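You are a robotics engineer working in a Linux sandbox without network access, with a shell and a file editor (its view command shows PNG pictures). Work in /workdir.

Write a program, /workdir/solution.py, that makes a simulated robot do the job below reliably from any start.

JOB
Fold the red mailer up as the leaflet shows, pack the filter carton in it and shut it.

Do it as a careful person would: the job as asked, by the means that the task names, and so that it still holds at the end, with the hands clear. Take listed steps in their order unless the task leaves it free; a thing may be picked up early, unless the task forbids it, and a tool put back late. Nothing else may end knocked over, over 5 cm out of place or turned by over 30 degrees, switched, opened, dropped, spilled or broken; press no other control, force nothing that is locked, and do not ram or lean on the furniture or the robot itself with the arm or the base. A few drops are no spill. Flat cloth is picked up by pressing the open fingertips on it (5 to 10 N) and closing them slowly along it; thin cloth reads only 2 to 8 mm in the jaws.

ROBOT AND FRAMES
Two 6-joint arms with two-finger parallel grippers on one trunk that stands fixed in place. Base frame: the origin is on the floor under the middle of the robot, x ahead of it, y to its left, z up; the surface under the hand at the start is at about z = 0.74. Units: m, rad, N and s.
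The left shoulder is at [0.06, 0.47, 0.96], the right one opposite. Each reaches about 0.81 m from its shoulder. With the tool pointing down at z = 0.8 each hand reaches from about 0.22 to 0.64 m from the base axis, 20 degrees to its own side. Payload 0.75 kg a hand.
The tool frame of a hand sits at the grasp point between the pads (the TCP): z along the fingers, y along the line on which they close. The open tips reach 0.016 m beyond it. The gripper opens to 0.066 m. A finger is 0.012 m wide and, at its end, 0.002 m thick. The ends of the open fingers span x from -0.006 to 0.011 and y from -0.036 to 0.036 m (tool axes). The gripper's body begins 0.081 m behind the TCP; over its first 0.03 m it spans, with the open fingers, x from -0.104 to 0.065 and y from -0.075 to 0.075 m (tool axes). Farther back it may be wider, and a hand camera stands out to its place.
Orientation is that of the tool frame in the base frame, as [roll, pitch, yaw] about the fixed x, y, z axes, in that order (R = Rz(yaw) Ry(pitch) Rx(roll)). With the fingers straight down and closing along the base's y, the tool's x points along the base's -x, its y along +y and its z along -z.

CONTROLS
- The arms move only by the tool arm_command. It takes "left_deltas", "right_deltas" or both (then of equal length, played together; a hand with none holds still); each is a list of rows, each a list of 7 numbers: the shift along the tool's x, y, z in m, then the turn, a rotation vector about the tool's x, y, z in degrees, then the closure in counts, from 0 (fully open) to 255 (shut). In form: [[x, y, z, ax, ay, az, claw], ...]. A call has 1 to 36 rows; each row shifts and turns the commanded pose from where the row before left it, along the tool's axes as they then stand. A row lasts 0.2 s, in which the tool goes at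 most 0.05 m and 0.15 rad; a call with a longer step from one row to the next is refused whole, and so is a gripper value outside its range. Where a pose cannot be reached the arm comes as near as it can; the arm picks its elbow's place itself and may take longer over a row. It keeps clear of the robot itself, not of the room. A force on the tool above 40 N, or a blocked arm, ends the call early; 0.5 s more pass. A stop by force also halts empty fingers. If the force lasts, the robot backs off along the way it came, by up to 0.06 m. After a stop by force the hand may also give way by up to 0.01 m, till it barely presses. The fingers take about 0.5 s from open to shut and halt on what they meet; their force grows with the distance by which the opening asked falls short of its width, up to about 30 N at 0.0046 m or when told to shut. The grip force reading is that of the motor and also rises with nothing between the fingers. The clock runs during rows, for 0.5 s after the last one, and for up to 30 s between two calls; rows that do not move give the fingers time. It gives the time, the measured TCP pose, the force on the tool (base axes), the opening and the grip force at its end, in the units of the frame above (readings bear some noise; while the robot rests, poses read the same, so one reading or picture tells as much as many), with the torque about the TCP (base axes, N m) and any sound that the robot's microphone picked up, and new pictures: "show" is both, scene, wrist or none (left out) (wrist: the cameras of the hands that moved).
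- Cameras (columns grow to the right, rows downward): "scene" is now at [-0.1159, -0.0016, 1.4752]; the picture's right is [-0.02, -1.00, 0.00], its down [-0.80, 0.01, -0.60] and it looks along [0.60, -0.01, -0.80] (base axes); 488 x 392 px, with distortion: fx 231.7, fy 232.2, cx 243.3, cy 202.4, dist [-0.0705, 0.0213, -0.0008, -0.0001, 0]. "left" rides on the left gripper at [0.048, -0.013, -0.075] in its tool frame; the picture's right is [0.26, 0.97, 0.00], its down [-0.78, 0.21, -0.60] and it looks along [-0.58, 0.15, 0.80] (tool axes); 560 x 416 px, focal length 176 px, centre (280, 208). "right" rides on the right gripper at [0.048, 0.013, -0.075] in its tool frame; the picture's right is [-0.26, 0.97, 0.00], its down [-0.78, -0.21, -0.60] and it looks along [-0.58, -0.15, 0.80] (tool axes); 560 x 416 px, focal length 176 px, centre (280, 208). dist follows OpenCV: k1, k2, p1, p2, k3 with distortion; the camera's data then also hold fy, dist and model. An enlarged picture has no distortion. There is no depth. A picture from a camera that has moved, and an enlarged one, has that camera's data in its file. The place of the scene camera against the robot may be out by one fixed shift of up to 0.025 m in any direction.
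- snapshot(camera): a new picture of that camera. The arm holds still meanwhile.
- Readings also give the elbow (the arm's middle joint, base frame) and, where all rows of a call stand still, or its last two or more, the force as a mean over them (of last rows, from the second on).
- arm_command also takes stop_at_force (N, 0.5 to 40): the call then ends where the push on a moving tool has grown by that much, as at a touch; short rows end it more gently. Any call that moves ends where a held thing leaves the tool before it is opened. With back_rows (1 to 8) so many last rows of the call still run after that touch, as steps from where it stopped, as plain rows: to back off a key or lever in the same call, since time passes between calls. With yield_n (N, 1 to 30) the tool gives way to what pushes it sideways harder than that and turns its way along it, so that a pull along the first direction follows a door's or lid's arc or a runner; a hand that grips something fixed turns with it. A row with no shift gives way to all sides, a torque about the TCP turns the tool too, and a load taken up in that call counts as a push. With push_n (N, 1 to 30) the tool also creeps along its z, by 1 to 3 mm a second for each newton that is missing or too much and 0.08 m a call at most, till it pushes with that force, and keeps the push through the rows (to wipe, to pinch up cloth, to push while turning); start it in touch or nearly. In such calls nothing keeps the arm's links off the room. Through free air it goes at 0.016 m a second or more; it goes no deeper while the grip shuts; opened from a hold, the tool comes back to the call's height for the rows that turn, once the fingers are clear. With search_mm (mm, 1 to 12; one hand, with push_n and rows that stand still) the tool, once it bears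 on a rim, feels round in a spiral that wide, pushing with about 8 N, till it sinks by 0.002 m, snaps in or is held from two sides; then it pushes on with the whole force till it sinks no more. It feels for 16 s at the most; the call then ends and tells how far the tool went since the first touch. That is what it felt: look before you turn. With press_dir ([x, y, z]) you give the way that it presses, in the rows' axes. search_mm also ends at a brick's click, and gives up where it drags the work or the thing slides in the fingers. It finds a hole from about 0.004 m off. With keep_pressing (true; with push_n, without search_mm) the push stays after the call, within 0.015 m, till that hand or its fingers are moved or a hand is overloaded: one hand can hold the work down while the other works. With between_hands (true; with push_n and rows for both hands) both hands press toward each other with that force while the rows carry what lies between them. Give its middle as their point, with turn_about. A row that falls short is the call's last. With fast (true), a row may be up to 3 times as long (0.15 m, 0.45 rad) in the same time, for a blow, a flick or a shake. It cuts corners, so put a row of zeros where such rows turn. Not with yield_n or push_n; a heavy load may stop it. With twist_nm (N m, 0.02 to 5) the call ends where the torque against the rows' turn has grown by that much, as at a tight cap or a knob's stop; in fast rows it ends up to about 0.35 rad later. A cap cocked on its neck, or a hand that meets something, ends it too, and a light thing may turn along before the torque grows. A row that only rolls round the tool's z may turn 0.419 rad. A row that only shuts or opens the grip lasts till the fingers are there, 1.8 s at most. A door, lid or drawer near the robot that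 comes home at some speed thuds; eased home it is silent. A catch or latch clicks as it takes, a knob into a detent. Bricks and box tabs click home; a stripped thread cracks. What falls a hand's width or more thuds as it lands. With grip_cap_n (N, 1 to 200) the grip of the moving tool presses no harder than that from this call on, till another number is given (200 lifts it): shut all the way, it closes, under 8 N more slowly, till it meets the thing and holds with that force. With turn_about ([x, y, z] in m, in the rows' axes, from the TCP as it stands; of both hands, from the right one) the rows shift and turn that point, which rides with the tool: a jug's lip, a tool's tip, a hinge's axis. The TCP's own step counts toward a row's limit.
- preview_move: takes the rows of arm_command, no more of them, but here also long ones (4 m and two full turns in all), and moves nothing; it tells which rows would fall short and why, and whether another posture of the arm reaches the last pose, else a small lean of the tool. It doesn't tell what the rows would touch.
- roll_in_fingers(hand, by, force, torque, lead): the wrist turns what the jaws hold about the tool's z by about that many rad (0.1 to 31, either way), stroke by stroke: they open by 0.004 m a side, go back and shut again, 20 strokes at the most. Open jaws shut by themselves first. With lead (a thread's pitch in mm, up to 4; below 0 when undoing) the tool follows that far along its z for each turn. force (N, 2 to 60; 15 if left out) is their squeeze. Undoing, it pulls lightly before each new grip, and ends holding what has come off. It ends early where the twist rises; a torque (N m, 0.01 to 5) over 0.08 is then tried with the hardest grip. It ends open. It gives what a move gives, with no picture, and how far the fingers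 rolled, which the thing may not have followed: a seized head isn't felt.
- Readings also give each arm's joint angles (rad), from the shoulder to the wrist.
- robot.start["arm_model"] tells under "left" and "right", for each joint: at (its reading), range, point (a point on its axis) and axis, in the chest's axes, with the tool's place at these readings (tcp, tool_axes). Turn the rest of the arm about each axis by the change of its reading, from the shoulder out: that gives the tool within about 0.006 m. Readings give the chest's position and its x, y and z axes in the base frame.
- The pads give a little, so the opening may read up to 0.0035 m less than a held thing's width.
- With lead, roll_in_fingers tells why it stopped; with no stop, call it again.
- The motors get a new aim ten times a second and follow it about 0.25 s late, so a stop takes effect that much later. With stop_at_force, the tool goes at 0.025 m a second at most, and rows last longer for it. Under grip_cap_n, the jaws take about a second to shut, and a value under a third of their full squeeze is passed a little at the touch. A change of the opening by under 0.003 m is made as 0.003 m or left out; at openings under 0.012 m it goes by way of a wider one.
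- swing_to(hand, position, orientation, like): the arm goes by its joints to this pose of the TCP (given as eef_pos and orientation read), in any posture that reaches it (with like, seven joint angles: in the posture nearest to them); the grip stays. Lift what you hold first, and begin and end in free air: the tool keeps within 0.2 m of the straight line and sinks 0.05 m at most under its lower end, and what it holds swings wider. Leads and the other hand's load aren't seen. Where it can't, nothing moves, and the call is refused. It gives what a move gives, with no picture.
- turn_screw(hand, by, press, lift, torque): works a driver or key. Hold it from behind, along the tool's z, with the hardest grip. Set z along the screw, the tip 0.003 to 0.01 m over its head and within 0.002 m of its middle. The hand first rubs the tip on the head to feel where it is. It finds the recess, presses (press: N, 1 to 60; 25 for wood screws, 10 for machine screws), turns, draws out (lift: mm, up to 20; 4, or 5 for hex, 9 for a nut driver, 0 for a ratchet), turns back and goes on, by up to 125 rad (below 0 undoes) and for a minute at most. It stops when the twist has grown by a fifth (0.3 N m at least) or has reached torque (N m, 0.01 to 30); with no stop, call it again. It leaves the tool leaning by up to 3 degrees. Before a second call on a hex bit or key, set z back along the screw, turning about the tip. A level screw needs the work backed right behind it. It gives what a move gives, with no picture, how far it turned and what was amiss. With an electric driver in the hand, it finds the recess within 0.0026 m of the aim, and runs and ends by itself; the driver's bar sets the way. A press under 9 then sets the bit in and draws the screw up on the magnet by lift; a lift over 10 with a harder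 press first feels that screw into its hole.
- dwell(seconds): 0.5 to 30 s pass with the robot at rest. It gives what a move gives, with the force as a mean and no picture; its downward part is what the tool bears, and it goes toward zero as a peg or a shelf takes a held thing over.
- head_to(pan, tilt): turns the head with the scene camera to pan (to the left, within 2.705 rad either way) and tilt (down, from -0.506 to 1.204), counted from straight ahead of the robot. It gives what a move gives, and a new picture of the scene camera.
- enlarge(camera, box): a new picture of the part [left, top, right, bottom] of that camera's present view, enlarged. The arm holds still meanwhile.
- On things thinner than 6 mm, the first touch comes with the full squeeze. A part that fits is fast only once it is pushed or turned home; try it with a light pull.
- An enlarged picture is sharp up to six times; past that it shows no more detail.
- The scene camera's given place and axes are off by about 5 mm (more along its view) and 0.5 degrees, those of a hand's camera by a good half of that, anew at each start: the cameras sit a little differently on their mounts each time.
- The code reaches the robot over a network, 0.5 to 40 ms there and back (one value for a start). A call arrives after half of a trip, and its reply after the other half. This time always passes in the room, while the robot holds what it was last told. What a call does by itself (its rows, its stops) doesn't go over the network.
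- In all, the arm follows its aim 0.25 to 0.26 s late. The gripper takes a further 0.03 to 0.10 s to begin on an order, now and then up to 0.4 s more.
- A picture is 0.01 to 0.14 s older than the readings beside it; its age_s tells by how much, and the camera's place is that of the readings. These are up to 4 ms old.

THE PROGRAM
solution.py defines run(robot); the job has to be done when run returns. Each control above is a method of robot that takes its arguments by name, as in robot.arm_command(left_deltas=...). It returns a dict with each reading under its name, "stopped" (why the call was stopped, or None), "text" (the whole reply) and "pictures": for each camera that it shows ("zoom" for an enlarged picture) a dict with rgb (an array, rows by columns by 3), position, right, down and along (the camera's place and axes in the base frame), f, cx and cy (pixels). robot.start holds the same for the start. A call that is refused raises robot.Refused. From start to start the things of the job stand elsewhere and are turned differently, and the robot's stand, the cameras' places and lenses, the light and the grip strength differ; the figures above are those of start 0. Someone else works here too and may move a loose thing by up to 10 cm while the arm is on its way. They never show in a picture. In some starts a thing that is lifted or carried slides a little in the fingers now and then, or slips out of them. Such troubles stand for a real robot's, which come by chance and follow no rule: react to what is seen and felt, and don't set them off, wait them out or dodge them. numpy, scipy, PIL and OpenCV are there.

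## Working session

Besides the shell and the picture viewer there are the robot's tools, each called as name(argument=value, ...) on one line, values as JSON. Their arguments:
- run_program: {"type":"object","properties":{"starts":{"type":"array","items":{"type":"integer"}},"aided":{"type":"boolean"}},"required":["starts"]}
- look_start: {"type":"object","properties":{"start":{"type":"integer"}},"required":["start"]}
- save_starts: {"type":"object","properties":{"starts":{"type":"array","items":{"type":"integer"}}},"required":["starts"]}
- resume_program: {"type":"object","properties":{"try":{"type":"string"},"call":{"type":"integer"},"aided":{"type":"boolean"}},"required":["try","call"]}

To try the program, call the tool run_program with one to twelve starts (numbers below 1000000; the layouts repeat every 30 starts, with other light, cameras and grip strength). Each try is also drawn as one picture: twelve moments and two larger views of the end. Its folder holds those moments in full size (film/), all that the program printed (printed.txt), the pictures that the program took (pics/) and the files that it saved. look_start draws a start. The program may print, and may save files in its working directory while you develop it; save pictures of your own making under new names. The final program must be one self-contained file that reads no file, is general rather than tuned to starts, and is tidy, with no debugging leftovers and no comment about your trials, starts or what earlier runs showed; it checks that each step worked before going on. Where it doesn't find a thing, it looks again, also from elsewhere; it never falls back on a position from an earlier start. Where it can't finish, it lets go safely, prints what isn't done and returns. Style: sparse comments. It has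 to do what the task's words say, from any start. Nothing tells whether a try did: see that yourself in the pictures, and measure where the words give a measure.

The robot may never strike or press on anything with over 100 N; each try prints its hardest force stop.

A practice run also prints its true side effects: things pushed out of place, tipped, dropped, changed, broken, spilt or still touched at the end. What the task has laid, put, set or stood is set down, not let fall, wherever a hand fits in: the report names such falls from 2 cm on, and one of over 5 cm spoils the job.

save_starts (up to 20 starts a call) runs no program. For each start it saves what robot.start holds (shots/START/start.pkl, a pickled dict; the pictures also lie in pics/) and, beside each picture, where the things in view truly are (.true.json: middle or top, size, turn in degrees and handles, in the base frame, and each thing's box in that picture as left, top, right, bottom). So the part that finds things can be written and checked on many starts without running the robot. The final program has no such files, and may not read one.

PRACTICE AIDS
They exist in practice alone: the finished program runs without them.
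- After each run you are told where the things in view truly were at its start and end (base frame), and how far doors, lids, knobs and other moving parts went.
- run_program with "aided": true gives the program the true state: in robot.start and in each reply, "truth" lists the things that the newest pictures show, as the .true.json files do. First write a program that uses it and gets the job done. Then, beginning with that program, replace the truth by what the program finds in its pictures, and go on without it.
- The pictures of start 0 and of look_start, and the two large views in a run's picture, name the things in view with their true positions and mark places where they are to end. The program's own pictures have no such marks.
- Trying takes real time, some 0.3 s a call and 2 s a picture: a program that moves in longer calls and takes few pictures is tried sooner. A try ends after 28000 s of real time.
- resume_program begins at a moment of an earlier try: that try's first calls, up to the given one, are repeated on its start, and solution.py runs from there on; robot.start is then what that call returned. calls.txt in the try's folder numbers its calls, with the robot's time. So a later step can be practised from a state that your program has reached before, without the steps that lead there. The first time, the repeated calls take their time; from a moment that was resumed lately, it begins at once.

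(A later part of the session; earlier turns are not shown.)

run_program(starts=[132,133,134,135,136,137,138,139,140,141,142,143])

```text
start 132: the program ran to its end; ended at 713 s after 301 calls; force stops 0; side effects: none; picture: runs/082_start132/film.png
truly, at the start (base frame, m): red mailer middle [0.387, -0.052, 0.741], turned -101.0 degrees; filter carton middle [0.524, -0.291, 0.754], turned 148.0 degrees; red mailer inside top [0.391, -0.053, 0.743], turned -101.0 degrees; red mailer left front ear middle [0.334, 0.069, 0.741], turned to -0.0 degrees (shut 90.0, open 0.0); red mailer left outer wall middle [0.41, 0.061, 0.741], turned to -0.0 degrees (shut 90.0, open 0.0); red mailer left wall top middle [0.416, 0.09, 0.741], turned to -0.0 degrees (shut 90.0, open 0.0); red mailer front wall middle [0.311, -0.036, 0.741], turned to 0.0 degrees (shut 90.0, open 0.0); red mailer left inner wall middle [0.422, 0.119, 0.741], turned to -0.0 degrees (shut 90.0, open 0.0); red mailer left back ear middle [0.484, 0.038, 0.741], turned to 0.0 degrees (shut 90.0, open 0.0); red mailer back wall middle [0.464, -0.067, 0.741], turned to -0.0 degrees (shut 90.0, open 0.0); red mailer right front ear middle [0.291, -0.142, 0.741], turned to -0.0 degrees (shut 90.0, open 0.0); red mailer right lid wing middle [0.52, -0.177, 0.741], turned to 0.0 degrees (shut 90.0, open 0.0); red mailer right inner wall middle [0.353, -0.222, 0.741], turned to 0.0 degrees (shut 90.0, open 0.0); red mailer right back ear middle [0.441, -0.172, 0.741], turned to 0.0 degrees (shut 90.0, open 0.0); red mailer left lid wing middle [0.558, 0.011, 0.741], turned to 0.0 degrees (shut 90.0, open 0.0); red mailer right outer wall middle [0.364, -0.164, 0.741], turned to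 -0.0 degrees (shut 90.0, open 0.0)
truly, at the end (base frame, m): red mailer middle [0.38, 0.029, 0.741], turned -90.0 degrees; filter carton middle [0.619, -0.284, 0.754], turned 152.0 degrees; red mailer inside top [0.384, 0.029, 0.743], turned -90.0 degrees; red mailer left lid wing middle [0.431, 0.125, 0.845], turned to 7.5 degrees (shut 90.0, open 0.0); red mailer left wall top middle [0.381, 0.114, 0.795], turned to 83.8 degrees (shut 90.0, open 0.0); red mailer right lid wing middle [0.432, -0.067, 0.845], turned to 0.5 degrees (shut 90.0, open 0.0); red mailer left outer wall middle [0.381, 0.118, 0.768], turned to 89.5 degrees (shut 90.0, open 0.0); red mailer right wall top middle [0.38, -0.056, 0.795], turned to 82.7 degrees (shut 90.0, open 0.0); red mailer left inner wall middle [0.381, 0.111, 0.77], turned to 95.4 degrees (shut 90.0, open 0.0); red mailer right front ear middle [0.35, -0.056, 0.767], turned to 89.4 degrees (shut 90.0, open 0.0); red mailer left back ear middle [0.41, 0.114, 0.767], turned to 89.4 degrees (shut 90.0, open 0.0); red mailer right outer wall middle [0.379, -0.059, 0.768], turned to 89.5 degrees (shut 90.0, open 0.0); red mailer right inner wall middle [0.38, -0.052, 0.77], turned to 96.5 degrees (shut 90.0, open 0.0); hair towel middle [0.476, 0.476, 0.763], its own corners [[0.456, 0.467, 0.745], [0.582, 0.379, 0.748], [0.567, 0.56, 0.745], [0.365, 0.612, 0.745]], 33% lying open; red mailer right back ear middle [0.409, -0.056, 0.767], turned to 89.4 degrees (shut 90.0, open 0.0); red mailer tuck flap middle [0.427, 0.029, 0.916], turned to 15.3 degrees (shut 90.0, open 0.0)
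truly, parts that move: red mailer left front ear turns from 90 (shut) to 0 (open) degrees: -0 at the start, -13.3 to 144.2 on the way, 89.4 at the end; red mailer left outer wall turns from 90 (shut) to 0 (open) degrees: -0 at the start, -1.7 to 90.4 on the way, 89.5 at the end; red mailer left wall top turns from 90 (shut) to 0 (open) degrees: -0 at the start, -0 to 96.1 on the way, 83.8 at the end; red mailer front wall turns from 90 (shut) to 0 (open) degrees: 0 at the start, 0 to 141 on the way, 89.5 at the end; red mailer left inner wall turns from 90 (shut) to 0 (open) degrees: -0 at the start, -0 to 107.7 on the way, 95.4 at the end; red mailer left back ear turns from 90 (shut) to 0 (open) degrees: 0 at the start, -17.6 to 149.1 on the way, 89.4 at the end; red mailer back wall turns from 90 (shut) to 0 (open) degrees: -0 at the start, -0 to 144.1 on the way, 89.2 at the end; red mailer right front ear turns from 90 (shut) to 0 (open) degrees: -0 at the start, -13.3 to 141.3 on the way, 89.4 at the end
Broke off trying to pack the carton: the carton was moved
Gave up: the carton was not found. Not done: pack the carton, fold the lid's flaps in, shut the lid.

start 133: the program ran to its end; ended at 978 s after 404 calls; force stops 0; side effects: none; picture: runs/082_start133/film.png
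truly, at the start (base frame, m): red mailer middle [0.401, -0.014, 0.741], turned 135.0 degrees; filter carton middle [0.397, -0.32, 0.754], turned 63.0 degrees; red mailer inside top [0.398, -0.017, 0.743], turned 135.0 degrees; red mailer right outer wall middle [0.319, 0.067, 0.741], turned to -0.0 degrees (shut 90.0, open 0.0); red mailer right wall top middle [0.298, 0.088, 0.741], turned to -0.0 degrees (shut 90.0, open 0.0); red mailer right front ear middle [0.378, 0.116, 0.741], turned to -0.0 degrees (shut 90.0, open 0.0); red mailer right inner wall middle [0.277, 0.108, 0.741], turned to -0.0 degrees (shut 90.0, open 0.0); red mailer right back ear middle [0.271, 0.007, 0.741], turned to 0.0 degrees (shut 90.0, open 0.0); red mailer front wall middle [0.455, 0.042, 0.741], turned to 0.0 degrees (shut 90.0, open 0.0); red mailer back wall middle [0.346, -0.07, 0.741], turned to -0.0 degrees (shut 90.0, open 0.0); red mailer right lid wing middle [0.224, -0.057, 0.741], turned to -0.0 degrees (shut 90.0, open 0.0); red mailer lid middle [0.293, -0.124, 0.741], turned to -0.0 degrees (shut 90.0, open 0.0); red mailer left outer wall middle [0.483, -0.095, 0.741], turned to -0.0 degrees (shut 90.0, open 0.0); red mailer left front ear middle [0.531, -0.034, 0.741], turned to -0.0 degrees (shut 90.0, open 0.0); red mailer left back ear middle [0.424, -0.144, 0.741], turned to 0.0 degrees (shut 90.0, open 0.0); red mailer left wall top middle [0.504, -0.115, 0.741], turned to -0.0 degrees (shut 90.0, open 0.0)
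truly, at the end (base frame, m): red mailer middle [0.367, 0.01, 0.741], turned -91.0 degrees; red mailer inside top [0.371, 0.01, 0.743], turned -91.0 degrees; red mailer left wall top middle [0.368, 0.095, 0.795], turned to 84.5 degrees (shut 90.0, open 0.0); red mailer left front ear middle [0.339, 0.095, 0.767], turned to 89.4 degrees (shut 90.0, open 0.0); red mailer right wall top middle [0.366, -0.075, 0.795], turned to 83.3 degrees (shut 90.0, open 0.0); red mailer left outer wall middle [0.368, 0.098, 0.768], turned to 89.5 degrees (shut 90.0, open 0.0); red mailer left inner wall middle [0.368, 0.091, 0.769], turned to 94.7 degrees (shut 90.0, open 0.0); red mailer left lid wing middle [0.369, 0.087, 0.773], turned to 89.6 degrees (shut 90.0, open 0.0); red mailer right front ear middle [0.337, -0.075, 0.767], turned to 89.4 degrees (shut 90.0, open 0.0); red mailer right outer wall middle [0.366, -0.079, 0.768], turned to 89.5 degrees (shut 90.0, open 0.0); red mailer left back ear middle [0.397, 0.095, 0.766], turned to 89.4 degrees (shut 90.0, open 0.0); red mailer right inner wall middle [0.366, -0.072, 0.77], turned to 95.8 degrees (shut 90.0, open 0.0); red mailer right lid wing middle [0.367, -0.068, 0.773], turned to 88.8 degrees (shut 90.0, open 0.0); hair towel middle [0.476, 0.476, 0.763], its own corners [[0.456, 0.467, 0.745], [0.582, 0.379, 0.748], [0.567, 0.56, 0.745], [0.365, 0.612, 0.745]], 33% lying open; red mailer lid middle [0.368, 0.01, 0.792], turned to 91.5 degrees (shut 90.0, open 0.0); red mailer front wall middle [0.316, 0.011, 0.768], turned to 89.3 degrees (shut 90.0, open 0.0)
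truly, parts that move: red mailer right outer wall turns from 90 (shut) to 0 (open) degrees: -0 at the start, -0.2 to 90.4 on the way, 89.5 at the end; red mailer right wall top turns from 90 (shut) to 0 (open) degrees: -0 at the start, -0 to 98.1 on the way, 83.3 at the end; red mailer right front ear turns from 90 (shut) to 0 (open) degrees: -0 at the start, -12 to 140.8 on the way, 89.4 at the end; red mailer right inner wall turns from 90 (shut) to 0 (open) degrees: -0 at the start, -0 to 112 on the way, 95.8 at the end; red mailer right back ear turns from 90 (shut) to 0 (open) degrees: 0 at the start, -18.6 to 140.2 on the way, 89.4 at the end; red mailer front wall turns from 90 (shut) to 0 (open) degrees: 0 at the start, 0 to 140.4 on the way, 89.3 at the end; red mailer back wall turns from 90 (shut) to 0 (open) degrees: -0 at the start, -0.1 to 144.4 on the way, 91.2 at the end; red mailer right lid wing turns from 90 (shut) to 0 (open) degrees: -0 at the start, -0 to 148 on the way, 88.8 at the end
Broke off trying to pack the carton: the carton was moved
The mailer is folded, packed and shut.

start 134: the program ran to its end; ended at 985 s after 397 calls; force stops 0; side effects: none; picture: runs/082_start134/film.png
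truly, at the start (base frame, m): red mailer middle [0.335, -0.039, 0.741], turned -98.0 degrees; filter carton middle [0.474, -0.262, 0.754], turned 90.0 degrees; red mailer inside top [0.339, -0.04, 0.743], turned -98.0 degrees; red mailer left outer wall middle [0.352, 0.075, 0.741], turned to -0.0 degrees (shut 90.0, open 0.0); red mailer left wall top middle [0.356, 0.104, 0.741], turned to -0.0 degrees (shut 90.0, open 0.0); red mailer left back ear middle [0.426, 0.056, 0.741], turned to 0.0 degrees (shut 90.0, open 0.0); red mailer left front ear middle [0.275, 0.078, 0.741], turned to -0.0 degrees (shut 90.0, open 0.0); red mailer left inner wall middle [0.36, 0.133, 0.741], turned to -0.0 degrees (shut 90.0, open 0.0); red mailer back wall middle [0.413, -0.05, 0.741], turned to -0.0 degrees (shut 90.0, open 0.0); red mailer front wall middle [0.258, -0.028, 0.741], turned to 0.0 degrees (shut 90.0, open 0.0); red mailer left lid wing middle [0.503, 0.034, 0.741], turned to 0.0 degrees (shut 90.0, open 0.0); red mailer lid middle [0.488, -0.061, 0.741], turned to -0.0 degrees (shut 90.0, open 0.0); red mailer right outer wall middle [0.319, -0.153, 0.741], turned to -0.0 degrees (shut 90.0, open 0.0); red mailer right back ear middle [0.396, -0.156, 0.741], turned to 0.0 degrees (shut 90.0, open 0.0); red mailer right front ear middle [0.244, -0.134, 0.741], turned to -0.0 degrees (shut 90.0, open 0.0); red mailer right inner wall middle [0.311, -0.211, 0.741], turned to -0.0 degrees (shut 90.0, open 0.0)
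truly, at the end (base frame, m): red mailer middle [0.399, 0.004, 0.741], turned -89.0 degrees; filter carton middle [0.408, 0.005, 0.757], turned 1.0 degrees; red mailer inside top [0.403, 0.004, 0.743], turned -89.0 degrees; hair towel middle [0.376, 0.476, 0.763], its own corners [[0.356, 0.467, 0.745], [0.482, 0.379, 0.748], [0.467, 0.56, 0.745], [0.265, 0.612, 0.745]], 33% lying open; red mailer left wall top middle [0.398, 0.089, 0.795], turned to 83.2 degrees (shut 90.0, open 0.0); red mailer left front ear middle [0.368, 0.088, 0.767], turned to 89.4 degrees (shut 90.0, open 0.0); red mailer left outer wall middle [0.398, 0.092, 0.768], turned to 89.5 degrees (shut 90.0, open 0.0); red mailer right wall top middle [0.4, -0.082, 0.795], turned to 85.4 degrees (shut 90.0, open 0.0); red mailer left inner wall middle [0.398, 0.085, 0.77], turned to 96.0 degrees (shut 90.0, open 0.0); red mailer left lid wing middle [0.399, 0.081, 0.773], turned to 88.8 degrees (shut 90.0, open 0.0); red mailer right front ear middle [0.371, -0.082, 0.767], turned to 89.4 degrees (shut 90.0, open 0.0); red mailer left back ear middle [0.427, 0.089, 0.766], turned to 89.4 degrees (shut 90.0, open 0.0); red mailer right outer wall middle [0.4, -0.085, 0.768], turned to 89.5 degrees (shut 90.0, open 0.0); red mailer right inner wall middle [0.4, -0.078, 0.769], turned to 93.8 degrees (shut 90.0, open 0.0); red mailer right lid wing middle [0.401, -0.073, 0.773], turned to 90.8 degrees (shut 90.0, open 0.0); red mailer right back ear middle [0.429, -0.081, 0.766], turned to 89.4 degrees (shut 90.0, open 0.0)
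truly, parts that move: red mailer left outer wall turns from 90 (shut) to 0 (open) degrees: -0 at the start, -0 to 90.4 on the way, 89.5 at the end; red mailer left wall top turns from 90 (shut) to 0 (open) degrees: -0 at the start, -0 to 94.3 on the way, 83.2 at the end; red mailer left back ear turns from 90 (shut) to 0 (open) degrees: 0 at the start, -16.2 to 147.4 on the way, 89.4 at the end; red mailer left front ear turns from 90 (shut) to 0 (open) degrees: -0 at the start, -14.7 to 146.9 on the way, 89.4 at the end; red mailer left inner wall turns from 90 (shut) to 0 (open) degrees: -0 at the start, -0 to 110.3 on the way, 96 at the end; red mailer back wall turns from 90 (shut) to 0 (open) degrees: -0 at the start, -0.1 to 143.6 on the way, 91.2 at the end; red mailer front wall turns from 90 (shut) to 0 (open) degrees: 0 at the start, 0 to 141.7 on the way, 89.3 at the end; red mailer left lid wing turns from 90 (shut) to 0 (open) degrees: 0 at the start, 0 to 148.3 on the way, 88.8 at the end
The mailer is folded, packed and shut.

start 135: the program ran to its end; ended at 972 s after 388 calls; force stops 0; side effects: none; picture: runs/082_start135/film.png
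truly, at the start (base frame, m): red mailer middle [0.34, -0.021, 0.741], turned -110.0 degrees; filter carton middle [0.438, -0.249, 0.754], turned -47.0 degrees; red mailer inside top [0.344, -0.022, 0.743], turned -110.0 degrees; red mailer right lid wing middle [0.452, -0.165, 0.741], turned to 0.0 degrees (shut 90.0, open 0.0); red mailer right back ear middle [0.374, -0.148, 0.741], turned to 0.0 degrees (shut 90.0, open 0.0); red mailer right inner wall middle [0.279, -0.184, 0.741], turned to 0.0 degrees (shut 90.0, open 0.0); red mailer front wall middle [0.267, 0.006, 0.741], turned to 0.0 degrees (shut 90.0, open 0.0); red mailer right wall top middle [0.289, -0.157, 0.741], turned to -0.0 degrees (shut 90.0, open 0.0); red mailer left front ear middle [0.306, 0.106, 0.741], turned to -0.0 degrees (shut 90.0, open 0.0); red mailer left outer wall middle [0.38, 0.087, 0.741], turned to -0.0 degrees (shut 90.0, open 0.0); red mailer right outer wall middle [0.3, -0.129, 0.741], turned to -0.0 degrees (shut 90.0, open 0.0); red mailer left wall top middle [0.391, 0.115, 0.741], turned to -0.0 degrees (shut 90.0, open 0.0); red mailer left inner wall middle [0.401, 0.142, 0.741], turned to -0.0 degrees (shut 90.0, open 0.0); red mailer right front ear middle [0.231, -0.095, 0.741], turned to -0.0 degrees (shut 90.0, open 0.0); red mailer back wall middle [0.413, -0.048, 0.741], turned to -0.0 degrees (shut 90.0, open 0.0); red mailer left back ear middle [0.449, 0.053, 0.741], turned to 0.0 degrees (shut 90.0, open 0.0)
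truly, at the end (base frame, m): red mailer middle [0.4, 0.018, 0.741], turned -90.0 degrees; filter carton middle [0.407, 0.019, 0.757], turned -1.0 degrees; red mailer inside top [0.404, 0.018, 0.743], turned -90.0 degrees; red mailer left wall top middle [0.401, 0.103, 0.795], turned to 84.7 degrees (shut 90.0, open 0.0); red mailer left front ear middle [0.371, 0.103, 0.767], turned to 89.4 degrees (shut 90.0, open 0.0); red mailer left outer wall middle [0.401, 0.106, 0.768], turned to 89.5 degrees (shut 90.0, open 0.0); red mailer left inner wall middle [0.401, 0.099, 0.769], turned to 94.5 degrees (shut 90.0, open 0.0); red mailer right wall top middle [0.4, -0.068, 0.795], turned to 83.3 degrees (shut 90.0, open 0.0); red mailer left lid wing middle [0.401, 0.094, 0.773], turned to 91.6 degrees (shut 90.0, open 0.0); red mailer left back ear middle [0.429, 0.103, 0.766], turned to 89.4 degrees (shut 90.0, open 0.0); red mailer right front ear middle [0.371, -0.067, 0.767], turned to 89.4 degrees (shut 90.0, open 0.0); red mailer right outer wall middle [0.4, -0.071, 0.768], turned to 89.5 degrees (shut 90.0, open 0.0); red mailer right inner wall middle [0.4, -0.064, 0.77], turned to 95.9 degrees (shut 90.0, open 0.0); red mailer right lid wing middle [0.401, -0.06, 0.773], turned to 88.8 degrees (shut 90.0, open 0.0); hair towel middle [0.426, 0.526, 0.763], its own corners [[0.406, 0.517, 0.745], [0.532, 0.429, 0.748], [0.517, 0.61, 0.745], [0.315, 0.662, 0.745]], 33% lying open; red mailer right back ear middle [0.429, -0.068, 0.766], turned to 89.4 degrees (shut 90.0, open 0.0)
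truly, parts that move: red mailer right lid wing turns from 90 (shut) to 0 (open) degrees: 0 at the start, -1.3 to 142.7 on the way, 88.8 at the end; red mailer right back ear turns from 90 (shut) to 0 (open) degrees: 0 at the start, -15.2 to 140.1 on the way, 89.4 at the end; red mailer right inner wall turns from 90 (shut) to 0 (open) degrees: 0 at the start, 0 to 104.5 on the way, 95.9 at the end; red mailer front wall turns from 90 (shut) to 0 (open) degrees: 0 at the start, 0 to 141.8 on the way, 89.3 at the end; red mailer right wall top turns from 90 (shut) to 0 (open) degrees: -0 at the start, -0 to 98.6 on the way, 83.3 at the end; red mailer left front ear turns from 90 (shut) to 0 (open) degrees: -0 at the start, -14.9 to 146.2 on the way, 89.4 at the end; red mailer left outer wall turns from 90 (shut) to 0 (open) degrees: -0 at the start, -0 to 90.4 on the way, 89.5 at the end; red mailer right outer wall turns from 90 (shut) to 0 (open) degrees: -0 at the start, -0.1 to 90 on the way, 89.5 at the end
The mailer is folded, packed and shut.

start 136: the program ran to its end; ended at 950 s after 384 calls; force stops 0; side effects: none; picture: runs/082_start136/film.png
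truly, at the start (base frame, m): red mailer middle [0.411, -0.02, 0.741], turned -26.0 degrees; filter carton middle [0.45, -0.255, 0.754], turned 43.0 degrees; red mailer inside top [0.413, -0.017, 0.743], turned -26.0 degrees; red mailer left back ear middle [0.349, 0.096, 0.741], turned to 0.0 degrees (shut 90.0, open 0.0); red mailer left outer wall middle [0.308, 0.031, 0.741], turned to -0.0 degrees (shut 90.0, open 0.0); red mailer left wall top middle [0.281, 0.044, 0.741], turned to -0.0 degrees (shut 90.0, open 0.0); red mailer left inner wall middle [0.255, 0.057, 0.741], turned to -0.0 degrees (shut 90.0, open 0.0); red mailer left lid wing middle [0.394, 0.162, 0.741], turned to 0.0 degrees (shut 90.0, open 0.0); red mailer back wall middle [0.445, 0.05, 0.741], turned to -0.0 degrees (shut 90.0, open 0.0); red mailer left front ear middle [0.281, -0.041, 0.741], turned to -0.0 degrees (shut 90.0, open 0.0); red mailer lid middle [0.479, 0.118, 0.741], turned to -0.0 degrees (shut 90.0, open 0.0); red mailer front wall middle [0.376, -0.09, 0.741], turned to 0.0 degrees (shut 90.0, open 0.0); red mailer tuck flap middle [0.512, 0.183, 0.741], turned to -0.0 degrees (shut 90.0, open 0.0); red mailer right back ear middle [0.541, 0.001, 0.741], turned to 0.0 degrees (shut 90.0, open 0.0); red mailer right lid wing middle [0.566, 0.076, 0.741], turned to 0.0 degrees (shut 90.0, open 0.0); red mailer right outer wall middle [0.514, -0.071, 0.741], turned to -0.0 degrees (shut 90.0, open 0.0)
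truly, at the end (base frame, m): red mailer middle [0.373, 0.017, 0.741], turned -88.0 degrees; red mailer inside top [0.377, 0.017, 0.743], turned -88.0 degrees; red mailer left wall top middle [0.37, 0.102, 0.795], turned to 82.8 degrees (shut 90.0, open 0.0); red mailer left front ear middle [0.341, 0.101, 0.767], turned to 89.4 degrees (shut 90.0, open 0.0); red mailer left outer wall middle [0.37, 0.105, 0.768], turned to 89.5 degrees (shut 90.0, open 0.0); red mailer right wall top middle [0.377, -0.068, 0.795], turned to 85.6 degrees (shut 90.0, open 0.0); hair towel middle [0.326, 0.526, 0.763], its own corners [[0.306, 0.517, 0.745], [0.432, 0.429, 0.748], [0.417, 0.61, 0.745], [0.215, 0.662, 0.745]], 33% lying open; red mailer left inner wall middle [0.37, 0.098, 0.77], turned to 96.4 degrees (shut 90.0, open 0.0); red mailer left lid wing middle [0.371, 0.094, 0.773], turned to 88.8 degrees (shut 90.0, open 0.0); red mailer right front ear middle [0.347, -0.069, 0.767], turned to 89.4 degrees (shut 90.0, open 0.0); red mailer right outer wall middle [0.377, -0.072, 0.768], turned to 89.5 degrees (shut 90.0, open 0.0); red mailer right inner wall middle [0.377, -0.065, 0.769], turned to 93.6 degrees (shut 90.0, open 0.0); red mailer right lid wing middle [0.377, -0.06, 0.773], turned to 89.7 degrees (shut 90.0, open 0.0); red mailer right back ear middle [0.405, -0.067, 0.766], turned to 89.4 degrees (shut 90.0, open 0.0); red mailer lid middle [0.374, 0.017, 0.792], turned to 91.5 degrees (shut 90.0, open 0.0); red mailer front wall middle [0.322, 0.015, 0.768], turned to 89.3 degrees (shut 90.0, open 0.0)
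truly, parts that move: red mailer left back ear turns from 90 (shut) to 0 (open) degrees: 0 at the start, -16.8 to 145.1 on the way, 89.4 at the end; red mailer left outer wall turns from 90 (shut) to 0 (open) degrees: -0 at the start, -0 to 90.4 on the way, 89.5 at the end; red mailer left wall top turns from 90 (shut) to 0 (open) degrees: -0 at the start, -0 to 95 on the way, 82.8 at the end; red mailer left inner wall turns from 90 (shut) to 0 (open) degrees: -0 at the start, -0 to 108.4 on the way, 96.4 at the end; red mailer left lid wing turns from 90 (shut) to 0 (open) degrees: 0 at the start, 0 to 148.4 on the way, 88.8 at the end; red mailer back wall turns from 90 (shut) to 0 (open) degrees: -0 at the start, -0 to 143.8 on the way, 91.2 at the end; red mailer left front ear turns from 90 (shut) to 0 (open) degrees: -0 at the start, -17.5 to 145.5 on the way, 89.4 at the end; red mailer lid turns from 90 (shut) to 0 (open) degrees: -0 at the start, -4.9 to 91.5 on the way, 91.5 at the end
The mailer is folded, packed and shut.

start 137: the program ran to its end; ended at 1002 s after 416 calls; force stops 0; side effects: none; picture: runs/082_start137/film.png
truly, at the start (base frame, m): red mailer middle [0.332, -0.039, 0.741], turned -86.0 degrees; filter carton middle [0.471, -0.243, 0.754], turned 105.0 degrees; red mailer inside top [0.336, -0.039, 0.743], turned -86.0 degrees; red mailer left outer wall middle [0.325, 0.076, 0.741], turned to -0.0 degrees (shut 90.0, open 0.0); red mailer left back ear middle [0.402, 0.073, 0.741], turned to 0.0 degrees (shut 90.0, open 0.0); red mailer left wall top middle [0.323, 0.105, 0.741], turned to -0.0 degrees (shut 90.0, open 0.0); red mailer back wall middle [0.41, -0.034, 0.741], turned to -0.0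 degrees (shut 90.0, open 0.0); red mailer left front ear middle [0.249, 0.063, 0.741], turned to -0.0 degrees (shut 90.0, open 0.0); red mailer left inner wall middle [0.321, 0.134, 0.741], turned to -0.0 degrees (shut 90.0, open 0.0); red mailer front wall middle [0.254, -0.044, 0.741], turned to 0.0 degrees (shut 90.0, open 0.0); red mailer left lid wing middle [0.481, 0.066, 0.741], turned to 0.0 degrees (shut 90.0, open 0.0); red mailer lid middle [0.486, -0.03, 0.741], turned to -0.0 degrees (shut 90.0, open 0.0); red mailer right inner wall middle [0.343, -0.213, 0.741], turned to -0.0 degrees (shut 90.0, open 0.0); red mailer right wall top middle [0.341, -0.184, 0.741], turned to -0.0 degrees (shut 90.0, open 0.0); red mailer right back ear middle [0.415, -0.141, 0.741], turned to 0.0 degrees (shut 90.0, open 0.0); red mailer right outer wall middle [0.339, -0.154, 0.741], turned to -0.0 degrees (shut 90.0, open 0.0)
truly, at the end (base frame, m): red mailer middle [0.397, 0.009, 0.741], turned -90.0 degrees; filter carton middle [0.404, 0.01, 0.757], turned -178.0 degrees; red mailer inside top [0.401, 0.009, 0.743], turned -90.0 degrees; red mailer left wall top middle [0.397, 0.094, 0.795], turned to 83.2 degrees (shut 90.0, open 0.0); red mailer right wall top middle [0.397, -0.076, 0.795], turned to 85.8 degrees (shut 90.0, open 0.0); red mailer left front ear middle [0.367, 0.094, 0.767], turned to 89.4 degrees (shut 90.0, open 0.0); red mailer left outer wall middle [0.397, 0.097, 0.768], turned to 89.5 degrees (shut 90.0, open 0.0); red mailer right front ear middle [0.367, -0.076, 0.767], turned to 89.4 degrees (shut 90.0, open 0.0); red mailer left inner wall middle [0.397, 0.09, 0.77], turned to 95.9 degrees (shut 90.0, open 0.0); red mailer right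 outer wall middle [0.397, -0.08, 0.768], turned to 89.5 degrees (shut 90.0, open 0.0); red mailer left lid wing middle [0.398, 0.086, 0.773], turned to 89.0 degrees (shut 90.0, open 0.0); hair towel middle [0.376, 0.526, 0.763], its own corners [[0.356, 0.517, 0.745], [0.482, 0.429, 0.748], [0.467, 0.61, 0.745], [0.265, 0.662, 0.745]], 33% lying open; red mailer right inner wall middle [0.397, -0.073, 0.769], turned to 93.4 degrees (shut 90.0, open 0.0); red mailer right lid wing middle [0.397, -0.068, 0.773], turned to 90.0 degrees (shut 90.0, open 0.0); red mailer left back ear middle [0.426, 0.094, 0.766], turned to 89.4 degrees (shut 90.0, open 0.0); red mailer right back ear middle [0.425, -0.076, 0.766], turned to 89.4 degrees (shut 90.0, open 0.0)
truly, parts that move: red mailer left outer wall turns from 90 (shut) to 0 (open) degrees: -0 at the start, -0 to 90.4 on the way, 89.5 at the end; red mailer left back ear turns from 90 (shut) to 0 (open) degrees: 0 at the start, -18.8 to 147.1 on the way, 89.4 at the end; red mailer left wall top turns from 90 (shut) to 0 (open) degrees: -0 at the start, -0 to 95.3 on the way, 83.2 at the end; red mailer back wall turns from 90 (shut) to 0 (open) degrees: -0 at the start, -0 to 144.5 on the way, 91.2 at the end; red mailer left front ear turns from 90 (shut) to 0 (open) degrees: -0 at the start, -13.7 to 146.4 on the way, 89.4 at the end; red mailer left inner wall turns from 90 (shut) to 0 (open) degrees: -0 at the start, -0 to 108.2 on the way, 95.9 at the end; red mailer front wall turns from 90 (shut) to 0 (open) degrees: 0 at the start, 0 to 141.2 on the way, 89.3 at the end; red mailer left lid wing turns from 90 (shut) to 0 (open) degrees: 0 at the start, 0 to 149.3 on the way, 89 at the end
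The mailer is folded, packed and shut.

start 138: the program ran to its end; ended at 924 s after 366 calls; force stops 0; side effects: none; picture: runs/082_start138/film.png
truly, at the start (base frame, m): red mailer middle [0.42, -0.112, 0.741], turned -16.0 degrees; filter carton middle [0.345, -0.287, 0.754], turned 39.0 degrees; red mailer inside top [0.421, -0.108, 0.743], turned -16.0 degrees; red mailer left lid wing middle [0.37, 0.064, 0.741], turned to 0.0 degrees (shut 90.0, open 0.0); red mailer left back ear middle [0.338, -0.009, 0.741], turned to 0.0 degrees (shut 90.0, open 0.0); red mailer lid middle [0.463, 0.037, 0.741], turned to -0.0 degrees (shut 90.0, open 0.0); red mailer back wall middle [0.441, -0.037, 0.741], turned to -0.0 degrees (shut 90.0, open 0.0); red mailer tuck flap middle [0.483, 0.106, 0.741], turned to -0.0 degrees (shut 90.0, open 0.0); red mailer left outer wall middle [0.309, -0.08, 0.741], turned to -0.0 degrees (shut 90.0, open 0.0); red mailer right front ear middle [0.502, -0.215, 0.741], turned to -0.0 degrees (shut 90.0, open 0.0); red mailer left wall top middle [0.281, -0.072, 0.741], turned to -0.0 degrees (shut 90.0, open 0.0); red mailer left inner wall middle [0.253, -0.064, 0.741], turned to -0.0 degrees (shut 90.0, open 0.0); red mailer front wall middle [0.398, -0.187, 0.741], turned to 0.0 degrees (shut 90.0, open 0.0); red mailer right lid wing middle [0.555, 0.011, 0.741], turned to 0.0 degrees (shut 90.0, open 0.0); red mailer left front ear middle [0.295, -0.156, 0.741], turned to -0.0 degrees (shut 90.0, open 0.0); red mailer right back ear middle [0.544, -0.068, 0.741], turned to 0.0 degrees (shut 90.0, open 0.0)
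truly, at the end (base frame, m): red mailer middle [0.386, 0.009, 0.741], turned -90.0 degrees; filter carton middle [0.395, 0.011, 0.757], turned -1.0 degrees; red mailer inside top [0.39, 0.009, 0.743], turned -90.0 degrees; hair towel middle [0.426, 0.426, 0.763], its own corners [[0.406, 0.417, 0.745], [0.532, 0.329, 0.748], [0.517, 0.51, 0.745], [0.315, 0.562, 0.745]], 33% lying open; red mailer left wall top middle [0.386, 0.094, 0.795], turned to 85.2 degrees (shut 90.0, open 0.0); red mailer right wall top middle [0.386, -0.076, 0.795], turned to 83.0 degrees (shut 90.0, open 0.0); red mailer left front ear middle [0.356, 0.094, 0.767], turned to 89.4 degrees (shut 90.0, open 0.0); red mailer left outer wall middle [0.386, 0.098, 0.768], turned to 89.5 degrees (shut 90.0, open 0.0); red mailer right front ear middle [0.357, -0.076, 0.767], turned to 89.4 degrees (shut 90.0, open 0.0); red mailer left inner wall middle [0.386, 0.091, 0.769], turned to 94.0 degrees (shut 90.0, open 0.0); red mailer left lid wing middle [0.386, 0.086, 0.773], turned to 89.8 degrees (shut 90.0, open 0.0); red mailer right outer wall middle [0.386, -0.079, 0.768], turned to 89.5 degrees (shut 90.0, open 0.0); red mailer right inner wall middle [0.386, -0.072, 0.77], turned to 96.2 degrees (shut 90.0, open 0.0); red mailer right lid wing middle [0.387, -0.068, 0.773], turned to 88.8 degrees (shut 90.0, open 0.0); red mailer right back ear middle [0.415, -0.076, 0.766], turned to 89.4 degrees (shut 90.0, open 0.0); red mailer lid middle [0.386, 0.009, 0.792], turned to 91.5 degrees (shut 90.0, open 0.0)
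truly, parts that move: red mailer left lid wing turns from 90 (shut) to 0 (open) degrees: 0 at the start, 0 to 150.5 on the way, 89.8 at the end; red mailer left back ear turns from 90 (shut) to 0 (open) degrees: 0 at the start, -14.9 to 150.2 on the way, 89.4 at the end; red mailer lid turns from 90 (shut) to 0 (open) degrees: -0 at the start, -5.1 to 91.5 on the way, 91.5 at the end; red mailer back wall turns from 90 (shut) to 0 (open) degrees: -0 at the start, -0.1 to 143.3 on the way, 91.2 at the end; red mailer tuck flap turns from 90 (shut) to 0 (open) degrees: -0 at the start, -0 to 120.5 on the way, 88 at the end; red mailer left outer wall turns from 90 (shut) to 0 (open) degrees: -0 at the start, -0.1 to 90.4 on the way, 89.5 at the end; red mailer right front ear turns from 90 (shut) to 0 (open) degrees: -0 at the start, -15.9 to 141.4 on the way, 89.4 at the end; red mailer left wall top turns from 90 (shut) to 0 (open) degrees: -0 at the start, -0 to 95.4 on the way, 85.2 at the end
The mailer is folded, packed and shut.

start 139: the program ran to its end; ended at 938 s after 367 calls; force stops 0; side effects: none; picture: runs/082_start139/film.png
truly, at the start (base frame, m): red mailer middle [0.371, -0.013, 0.741], turned -3.0 degrees; filter carton middle [0.378, -0.326, 0.754], turned 134.0 degrees; red mailer inside top [0.372, -0.009, 0.743], turned -3.0 degrees; red mailer left back ear middle [0.268, 0.069, 0.741], turned to 0.0 degrees (shut 90.0, open 0.0); red mailer left outer wall middle [0.257, -0.008, 0.741], turned to -0.0 degrees (shut 90.0, open 0.0); red mailer left wall top middle [0.227, -0.006, 0.741], turned to -0.0 degrees (shut 90.0, open 0.0); red mailer back wall middle [0.375, 0.065, 0.741], turned to -0.0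 degrees (shut 90.0, open 0.0); red mailer left inner wall middle [0.198, -0.005, 0.741], turned to -0.0 degrees (shut 90.0, open 0.0); red mailer left front ear middle [0.261, -0.085, 0.741], turned to -0.0 degrees (shut 90.0, open 0.0); red mailer left lid wing middle [0.283, 0.146, 0.741], turned to 0.0 degrees (shut 90.0, open 0.0); red mailer front wall middle [0.368, -0.091, 0.741], turned to 0.0 degrees (shut 90.0, open 0.0); red mailer lid middle [0.379, 0.141, 0.741], turned to -0.0 degrees (shut 90.0, open 0.0); red mailer right front ear middle [0.475, -0.095, 0.741], turned to -0.0 degrees (shut 90.0, open 0.0); red mailer right back ear middle [0.482, 0.058, 0.741], turned to 0.0 degrees (shut 90.0, open 0.0); red mailer right outer wall middle [0.486, -0.019, 0.741], turned to -0.0 degrees (shut 90.0, open 0.0); red mailer tuck flap middle [0.383, 0.213, 0.741], turned to -0.0 degrees (shut 90.0, open 0.0)
truly, at the end (base frame, m): red mailer middle [0.377, 0.005, 0.741], turned -90.0 degrees; red mailer inside top [0.381, 0.005, 0.743], turned -90.0 degrees; hair towel middle [0.376, 0.426, 0.763], its own corners [[0.356, 0.417, 0.745], [0.482, 0.329, 0.748], [0.467, 0.51, 0.745], [0.265, 0.562, 0.745]], 33% lying open; red mailer left wall top middle [0.377, 0.09, 0.795], turned to 83.2 degrees (shut 90.0, open 0.0); red mailer left front ear middle [0.348, 0.09, 0.767], turned to 89.4 degrees (shut 90.0, open 0.0); red mailer left outer wall middle [0.377, 0.094, 0.768], turned to 89.5 degrees (shut 90.0, open 0.0); red mailer right wall top middle [0.376, -0.08, 0.795], turned to 82.0 degrees (shut 90.0, open 0.0); red mailer left inner wall middle [0.377, 0.087, 0.77], turned to 95.9 degrees (shut 90.0, open 0.0); red mailer left lid wing middle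 [0.378, 0.082, 0.773], turned to 89.1 degrees (shut 90.0, open 0.0); red mailer right front ear middle [0.347, -0.08, 0.767], turned to 89.4 degrees (shut 90.0, open 0.0); red mailer right outer wall middle [0.376, -0.083, 0.768], turned to 89.5 degrees (shut 90.0, open 0.0); red mailer right inner wall middle [0.376, -0.076, 0.77], turned to 97.2 degrees (shut 90.0, open 0.0); red mailer right lid wing middle [0.377, -0.072, 0.773], turned to 89.3 degrees (shut 90.0, open 0.0); red mailer right back ear middle [0.405, -0.08, 0.766], turned to 89.4 degrees (shut 90.0, open 0.0); red mailer lid middle [0.377, 0.005, 0.792], turned to 91.5 degrees (shut 90.0, open 0.0); red mailer front wall middle [0.325, 0.005, 0.768], turned to 89.3 degrees (shut 90.0, open 0.0)
truly, parts that move: red mailer left back ear turns from 90 (shut) to 0 (open) degrees: 0 at the start, -15 to 146.9 on the way, 89.4 at the end; red mailer left outer wall turns from 90 (shut) to 0 (open) degrees: -0 at the start, -0 to 90.4 on the way, 89.5 at the end; red mailer left wall top turns from 90 (shut) to 0 (open) degrees: -0 at the start, -0 to 93.8 on the way, 83.2 at the end; red mailer back wall turns from 90 (shut) to 0 (open) degrees: -0 at the start, -0.1 to 143.3 on the way, 91.2 at the end; red mailer left inner wall turns from 90 (shut) to 0 (open) degrees: -0 at the start, -0 to 108.6 on the way, 95.9 at the end; red mailer left front ear turns from 90 (shut) to 0 (open) degrees: -0 at the start, -11.2 to 146.9 on the way, 89.4 at the end; red mailer left lid wing turns from 90 (shut) to 0 (open) degrees: 0 at the start, 0 to 149.3 on the way, 89.1 at the end; red mailer front wall turns from 90 (shut) to 0 (open) degrees: 0 at the start, 0 to 140.1 on the way, 89.3 at the end
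The mailer is folded, packed and shut.

start 140: the program ran to its end; ended at 952 s after 387 calls; force stops 0; side effects: none; picture: runs/082_start140/film.png
truly, at the start (base frame, m): red mailer middle [0.345, 0.039, 0.741], turned -62.0 degrees; filter carton middle [0.337, -0.258, 0.754], turned 122.0 degrees; red mailer inside top [0.348, 0.041, 0.743], turned -62.0 degrees; red mailer back wall middle [0.414, 0.076, 0.741], turned to -0.0 degrees (shut 90.0, open 0.0); red mailer left outer wall middle [0.292, 0.141, 0.741], turned to -0.0 degrees (shut 90.0, open 0.0); red mailer left back ear middle [0.363, 0.17, 0.741], turned to 0.0 degrees (shut 90.0, open 0.0); red mailer left wall top middle [0.278, 0.168, 0.741], turned to -0.0 degrees (shut 90.0, open 0.0); red mailer front wall middle [0.276, 0.003, 0.741], turned to 0.0 degrees (shut 90.0, open 0.0); red mailer left front ear middle [0.227, 0.099, 0.741], turned to -0.0 degrees (shut 90.0, open 0.0); red mailer left inner wall middle [0.264, 0.193, 0.741], turned to -0.0 degrees (shut 90.0, open 0.0); red mailer lid middle [0.482, 0.111, 0.741], turned to -0.0 degrees (shut 90.0, open 0.0); red mailer left lid wing middle [0.438, 0.196, 0.741], turned to 0.0 degrees (shut 90.0, open 0.0); red mailer right outer wall middle [0.398, -0.063, 0.741], turned to -0.0 degrees (shut 90.0, open 0.0); red mailer right back ear middle [0.463, -0.02, 0.741], turned to 0.0 degrees (shut 90.0, open 0.0); red mailer right front ear middle [0.327, -0.091, 0.741], turned to -0.0 degrees (shut 90.0, open 0.0); red mailer right wall top middle [0.412, -0.089, 0.741], turned to -0.0 degrees (shut 90.0, open 0.0)
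truly, at the end (base frame, m): red mailer middle [0.368, 0.009, 0.741], turned -95.0 degrees; filter carton middle [0.375, 0.013, 0.757], turned 176.0 degrees; red mailer inside top [0.372, 0.009, 0.743], turned -95.0 degrees; red mailer left wall top middle [0.375, 0.094, 0.795], turned to 83.3 degrees (shut 90.0, open 0.0); red mailer left front ear middle [0.346, 0.096, 0.767], turned to 89.4 degrees (shut 90.0, open 0.0); red mailer right wall top middle [0.361, -0.076, 0.795], turned to 84.7 degrees (shut 90.0, open 0.0); red mailer left outer wall middle [0.376, 0.097, 0.768], turned to 89.5 degrees (shut 90.0, open 0.0); red mailer left inner wall middle [0.375, 0.09, 0.77], turned to 95.9 degrees (shut 90.0, open 0.0); red mailer left lid wing middle [0.375, 0.086, 0.773], turned to 88.8 degrees (shut 90.0, open 0.0); red mailer right front ear middle [0.331, -0.073, 0.767], turned to 89.4 degrees (shut 90.0, open 0.0); red mailer right outer wall middle [0.36, -0.079, 0.768], turned to 89.5 degrees (shut 90.0, open 0.0); red mailer left back ear middle [0.404, 0.091, 0.766], turned to 89.4 degrees (shut 90.0, open 0.0); red mailer right inner wall middle [0.361, -0.072, 0.769], turned to 94.5 degrees (shut 90.0, open 0.0); red mailer right lid wing middle [0.362, -0.068, 0.773], turned to 89.7 degrees (shut 90.0, open 0.0); red mailer right back ear middle [0.389, -0.078, 0.766], turned to 89.4 degrees (shut 90.0, open 0.0); hair towel middle [0.376, 0.526, 0.763], its own corners [[0.356, 0.517, 0.745], [0.482, 0.429, 0.748], [0.467, 0.61, 0.745], [0.265, 0.662, 0.745]], 33% lying open
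truly, parts that move: red mailer back wall turns from 90 (shut) to 0 (open) degrees: -0 at the start, -0 to 144 on the way, 91.2 at the end; red mailer left outer wall turns from 90 (shut) to 0 (open) degrees: -0 at the start, -0.1 to 90.2 on the way, 89.5 at the end; red mailer left back ear turns from 90 (shut) to 0 (open) degrees: 0 at the start, -17.5 to 145.8 on the way, 89.4 at the end; red mailer left wall top turns from 90 (shut) to 0 (open) degrees: -0 at the start, -0 to 94.3 on the way, 83.3 at the end; red mailer front wall turns from 90 (shut) to 0 (open) degrees: 0 at the start, 0 to 140.8 on the way, 89.3 at the end; red mailer left front ear turns from 90 (shut) to 0 (open) degrees: -0 at the start, -12.8 to 145.1 on the way, 89.4 at the end; red mailer left inner wall turns from 90 (shut) to 0 (open) degrees: -0 at the start, -0 to 109.6 on the way, 95.9 at the end; red mailer lid turns from 90 (shut) to 0 (open) degrees: -0 at the start, -4.6 to 91.5 on the way, 91.5 at the end
The mailer is folded, packed and shut.

start 141: the program ran to its end; ended at 921 s after 362 calls; force stops 0; side effects: none; picture: runs/082_start141/film.png
truly, at the start (base frame, m): red mailer middle [0.325, -0.069, 0.741], turned -21.0 degrees; filter carton middle [0.437, -0.262, 0.754], turned 25.0 degrees; red mailer inside top [0.326, -0.065, 0.743], turned -21.0 degrees; red mailer left back ear middle [0.252, 0.041, 0.741], turned to 0.0 degrees (shut 90.0, open 0.0); red mailer back wall middle [0.352, 0.004, 0.741], turned to -0.0 degrees (shut 90.0, open 0.0); red mailer left outer wall middle [0.217, -0.028, 0.741], turned to -0.0 degrees (shut 90.0, open 0.0); red mailer left wall top middle [0.189, -0.017, 0.741], turned to -0.0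 degrees (shut 90.0, open 0.0); red mailer left lid wing middle [0.29, 0.11, 0.741], turned to 0.0 degrees (shut 90.0, open 0.0); red mailer lid middle [0.38, 0.076, 0.741], turned to -0.0 degrees (shut 90.0, open 0.0); red mailer left inner wall middle [0.162, -0.007, 0.741], turned to -0.0 degrees (shut 90.0, open 0.0); red mailer left front ear middle [0.197, -0.102, 0.741], turned to -0.0 degrees (shut 90.0, open 0.0); red mailer front wall middle [0.297, -0.142, 0.741], turned to 0.0 degrees (shut 90.0, open 0.0); red mailer right back ear middle [0.452, -0.035, 0.741], turned to 0.0 degrees (shut 90.0, open 0.0); red mailer right outer wall middle [0.432, -0.11, 0.741], turned to -0.0 degrees (shut 90.0, open 0.0); red mailer tuck flap middle [0.405, 0.143, 0.741], turned to -0.0 degrees (shut 90.0, open 0.0); red mailer right lid wing middle [0.47, 0.042, 0.741], turned to 0.0 degrees (shut 90.0, open 0.0)
truly, at the end (base frame, m): red mailer middle [0.387, 0.013, 0.741], turned -92.0 degrees; filter carton middle [0.395, 0.013, 0.757], turned -2.0 degrees; red mailer inside top [0.391, 0.013, 0.743], turned -92.0 degrees; red mailer left wall top middle [0.39, 0.098, 0.795], turned to 84.0 degrees (shut 90.0, open 0.0); red mailer left front ear middle [0.361, 0.099, 0.767], turned to 89.4 degrees (shut 90.0, open 0.0); red mailer right wall top middle [0.383, -0.072, 0.795], turned to 85.9 degrees (shut 90.0, open 0.0); red mailer left outer wall middle [0.39, 0.101, 0.768], turned to 89.5 degrees (shut 90.0, open 0.0); red mailer left inner wall middle [0.39, 0.094, 0.77], turned to 95.2 degrees (shut 90.0, open 0.0); red mailer left lid wing middle [0.391, 0.09, 0.773], turned to 88.8 degrees (shut 90.0, open 0.0); red mailer right front ear middle [0.354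, -0.071, 0.767], turned to 89.4 degrees (shut 90.0, open 0.0); red mailer right outer wall middle [0.383, -0.075, 0.768], turned to 89.5 degrees (shut 90.0, open 0.0); hair towel middle [0.376, 0.526, 0.763], its own corners [[0.356, 0.517, 0.745], [0.482, 0.429, 0.748], [0.467, 0.61, 0.745], [0.265, 0.662, 0.745]], 33% lying open; red mailer right inner wall middle [0.383, -0.068, 0.769], turned to 93.3 degrees (shut 90.0, open 0.0); red mailer right lid wing middle [0.384, -0.064, 0.773], turned to 89.1 degrees (shut 90.0, open 0.0); red mailer right back ear middle [0.412, -0.073, 0.766], turned to 89.4 degrees (shut 90.0, open 0.0); red mailer lid middle [0.387, 0.013, 0.792], turned to 91.5 degrees (shut 90.0, open 0.0)
truly, parts that move: red mailer left back ear turns from 90 (shut) to 0 (open) degrees: 0 at the start, -17.2 to 147.3 on the way, 89.4 at the end; red mailer back wall turns from 90 (shut) to 0 (open) degrees: -0 at the start, -0.1 to 143.9 on the way, 91.2 at the end; red mailer left outer wall turns from 90 (shut) to 0 (open) degrees: -0 at the start, -0.1 to 90.3 on the way, 89.5 at the end; red mailer left wall top turns from 90 (shut) to 0 (open) degrees: -0 at the start, -0 to 96.2 on the way, 84 at the end; red mailer left lid wing turns from 90 (shut) to 0 (open) degrees: 0 at the start, 0 to 148.7 on the way, 88.8 at the end; red mailer lid turns from 90 (shut) to 0 (open) degrees: -0 at the start, -5 to 91.5 on the way, 91.5 at the end; red mailer left inner wall turns from 90 (shut) to 0 (open) degrees: -0 at the start, -0 to 108.3 on the way, 95.2 at the end; red mailer left front ear turns from 90 (shut) to 0 (open) degrees: -0 at the start, -18.5 to 145.7 on the way, 89.4 at the end
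The mailer is folded, packed and shut.

start 142: the program ran to its end; ended at 966 s after 388 calls; force stops 0; side effects: none; picture: runs/082_start142/film.png
truly, at the start (base frame, m): red mailer middle [0.335, -0.034, 0.741], turned -96.0 degrees; filter carton middle [0.509, -0.244, 0.754], turned 13.0 degrees; red mailer inside top [0.339, -0.035, 0.743], turned -96.0 degrees; red mailer left outer wall middle [0.347, 0.08, 0.741], turned to -0.0 degrees (shut 90.0, open 0.0); red mailer left wall top middle [0.35, 0.11, 0.741], turned to -0.0 degrees (shut 90.0, open 0.0); red mailer left inner wall middle [0.353, 0.139, 0.741], turned to -0.0 degrees (shut 90.0, open 0.0); red mailer left front ear middle [0.27, 0.08, 0.741], turned to -0.0 degrees (shut 90.0, open 0.0); red mailer left back ear middle [0.422, 0.065, 0.741], turned to 0.0 degrees (shut 90.0, open 0.0); red mailer right inner wall middle [0.317, -0.207, 0.741], turned to -0.0 degrees (shut 90.0, open 0.0); red mailer right wall top middle [0.32, -0.178, 0.741], turned to -0.0 degrees (shut 90.0, open 0.0); red mailer right back ear middle [0.4, -0.149, 0.741], turned to 0.0 degrees (shut 90.0, open 0.0); red mailer front wall middle [0.258, -0.026, 0.741], turned to 0.0 degrees (shut 90.0, open 0.0); red mailer right outer wall middle [0.323, -0.149, 0.741], turned to -0.0 degrees (shut 90.0, open 0.0); red mailer back wall middle [0.413, -0.042, 0.741], turned to -0.0 degrees (shut 90.0, open 0.0); red mailer left lid wing middle [0.499, 0.046, 0.741], turned to 0.0 degrees (shut 90.0, open 0.0); red mailer right lid wing middle [0.48, -0.146, 0.741], turned to 0.0 degrees (shut 90.0, open 0.0)
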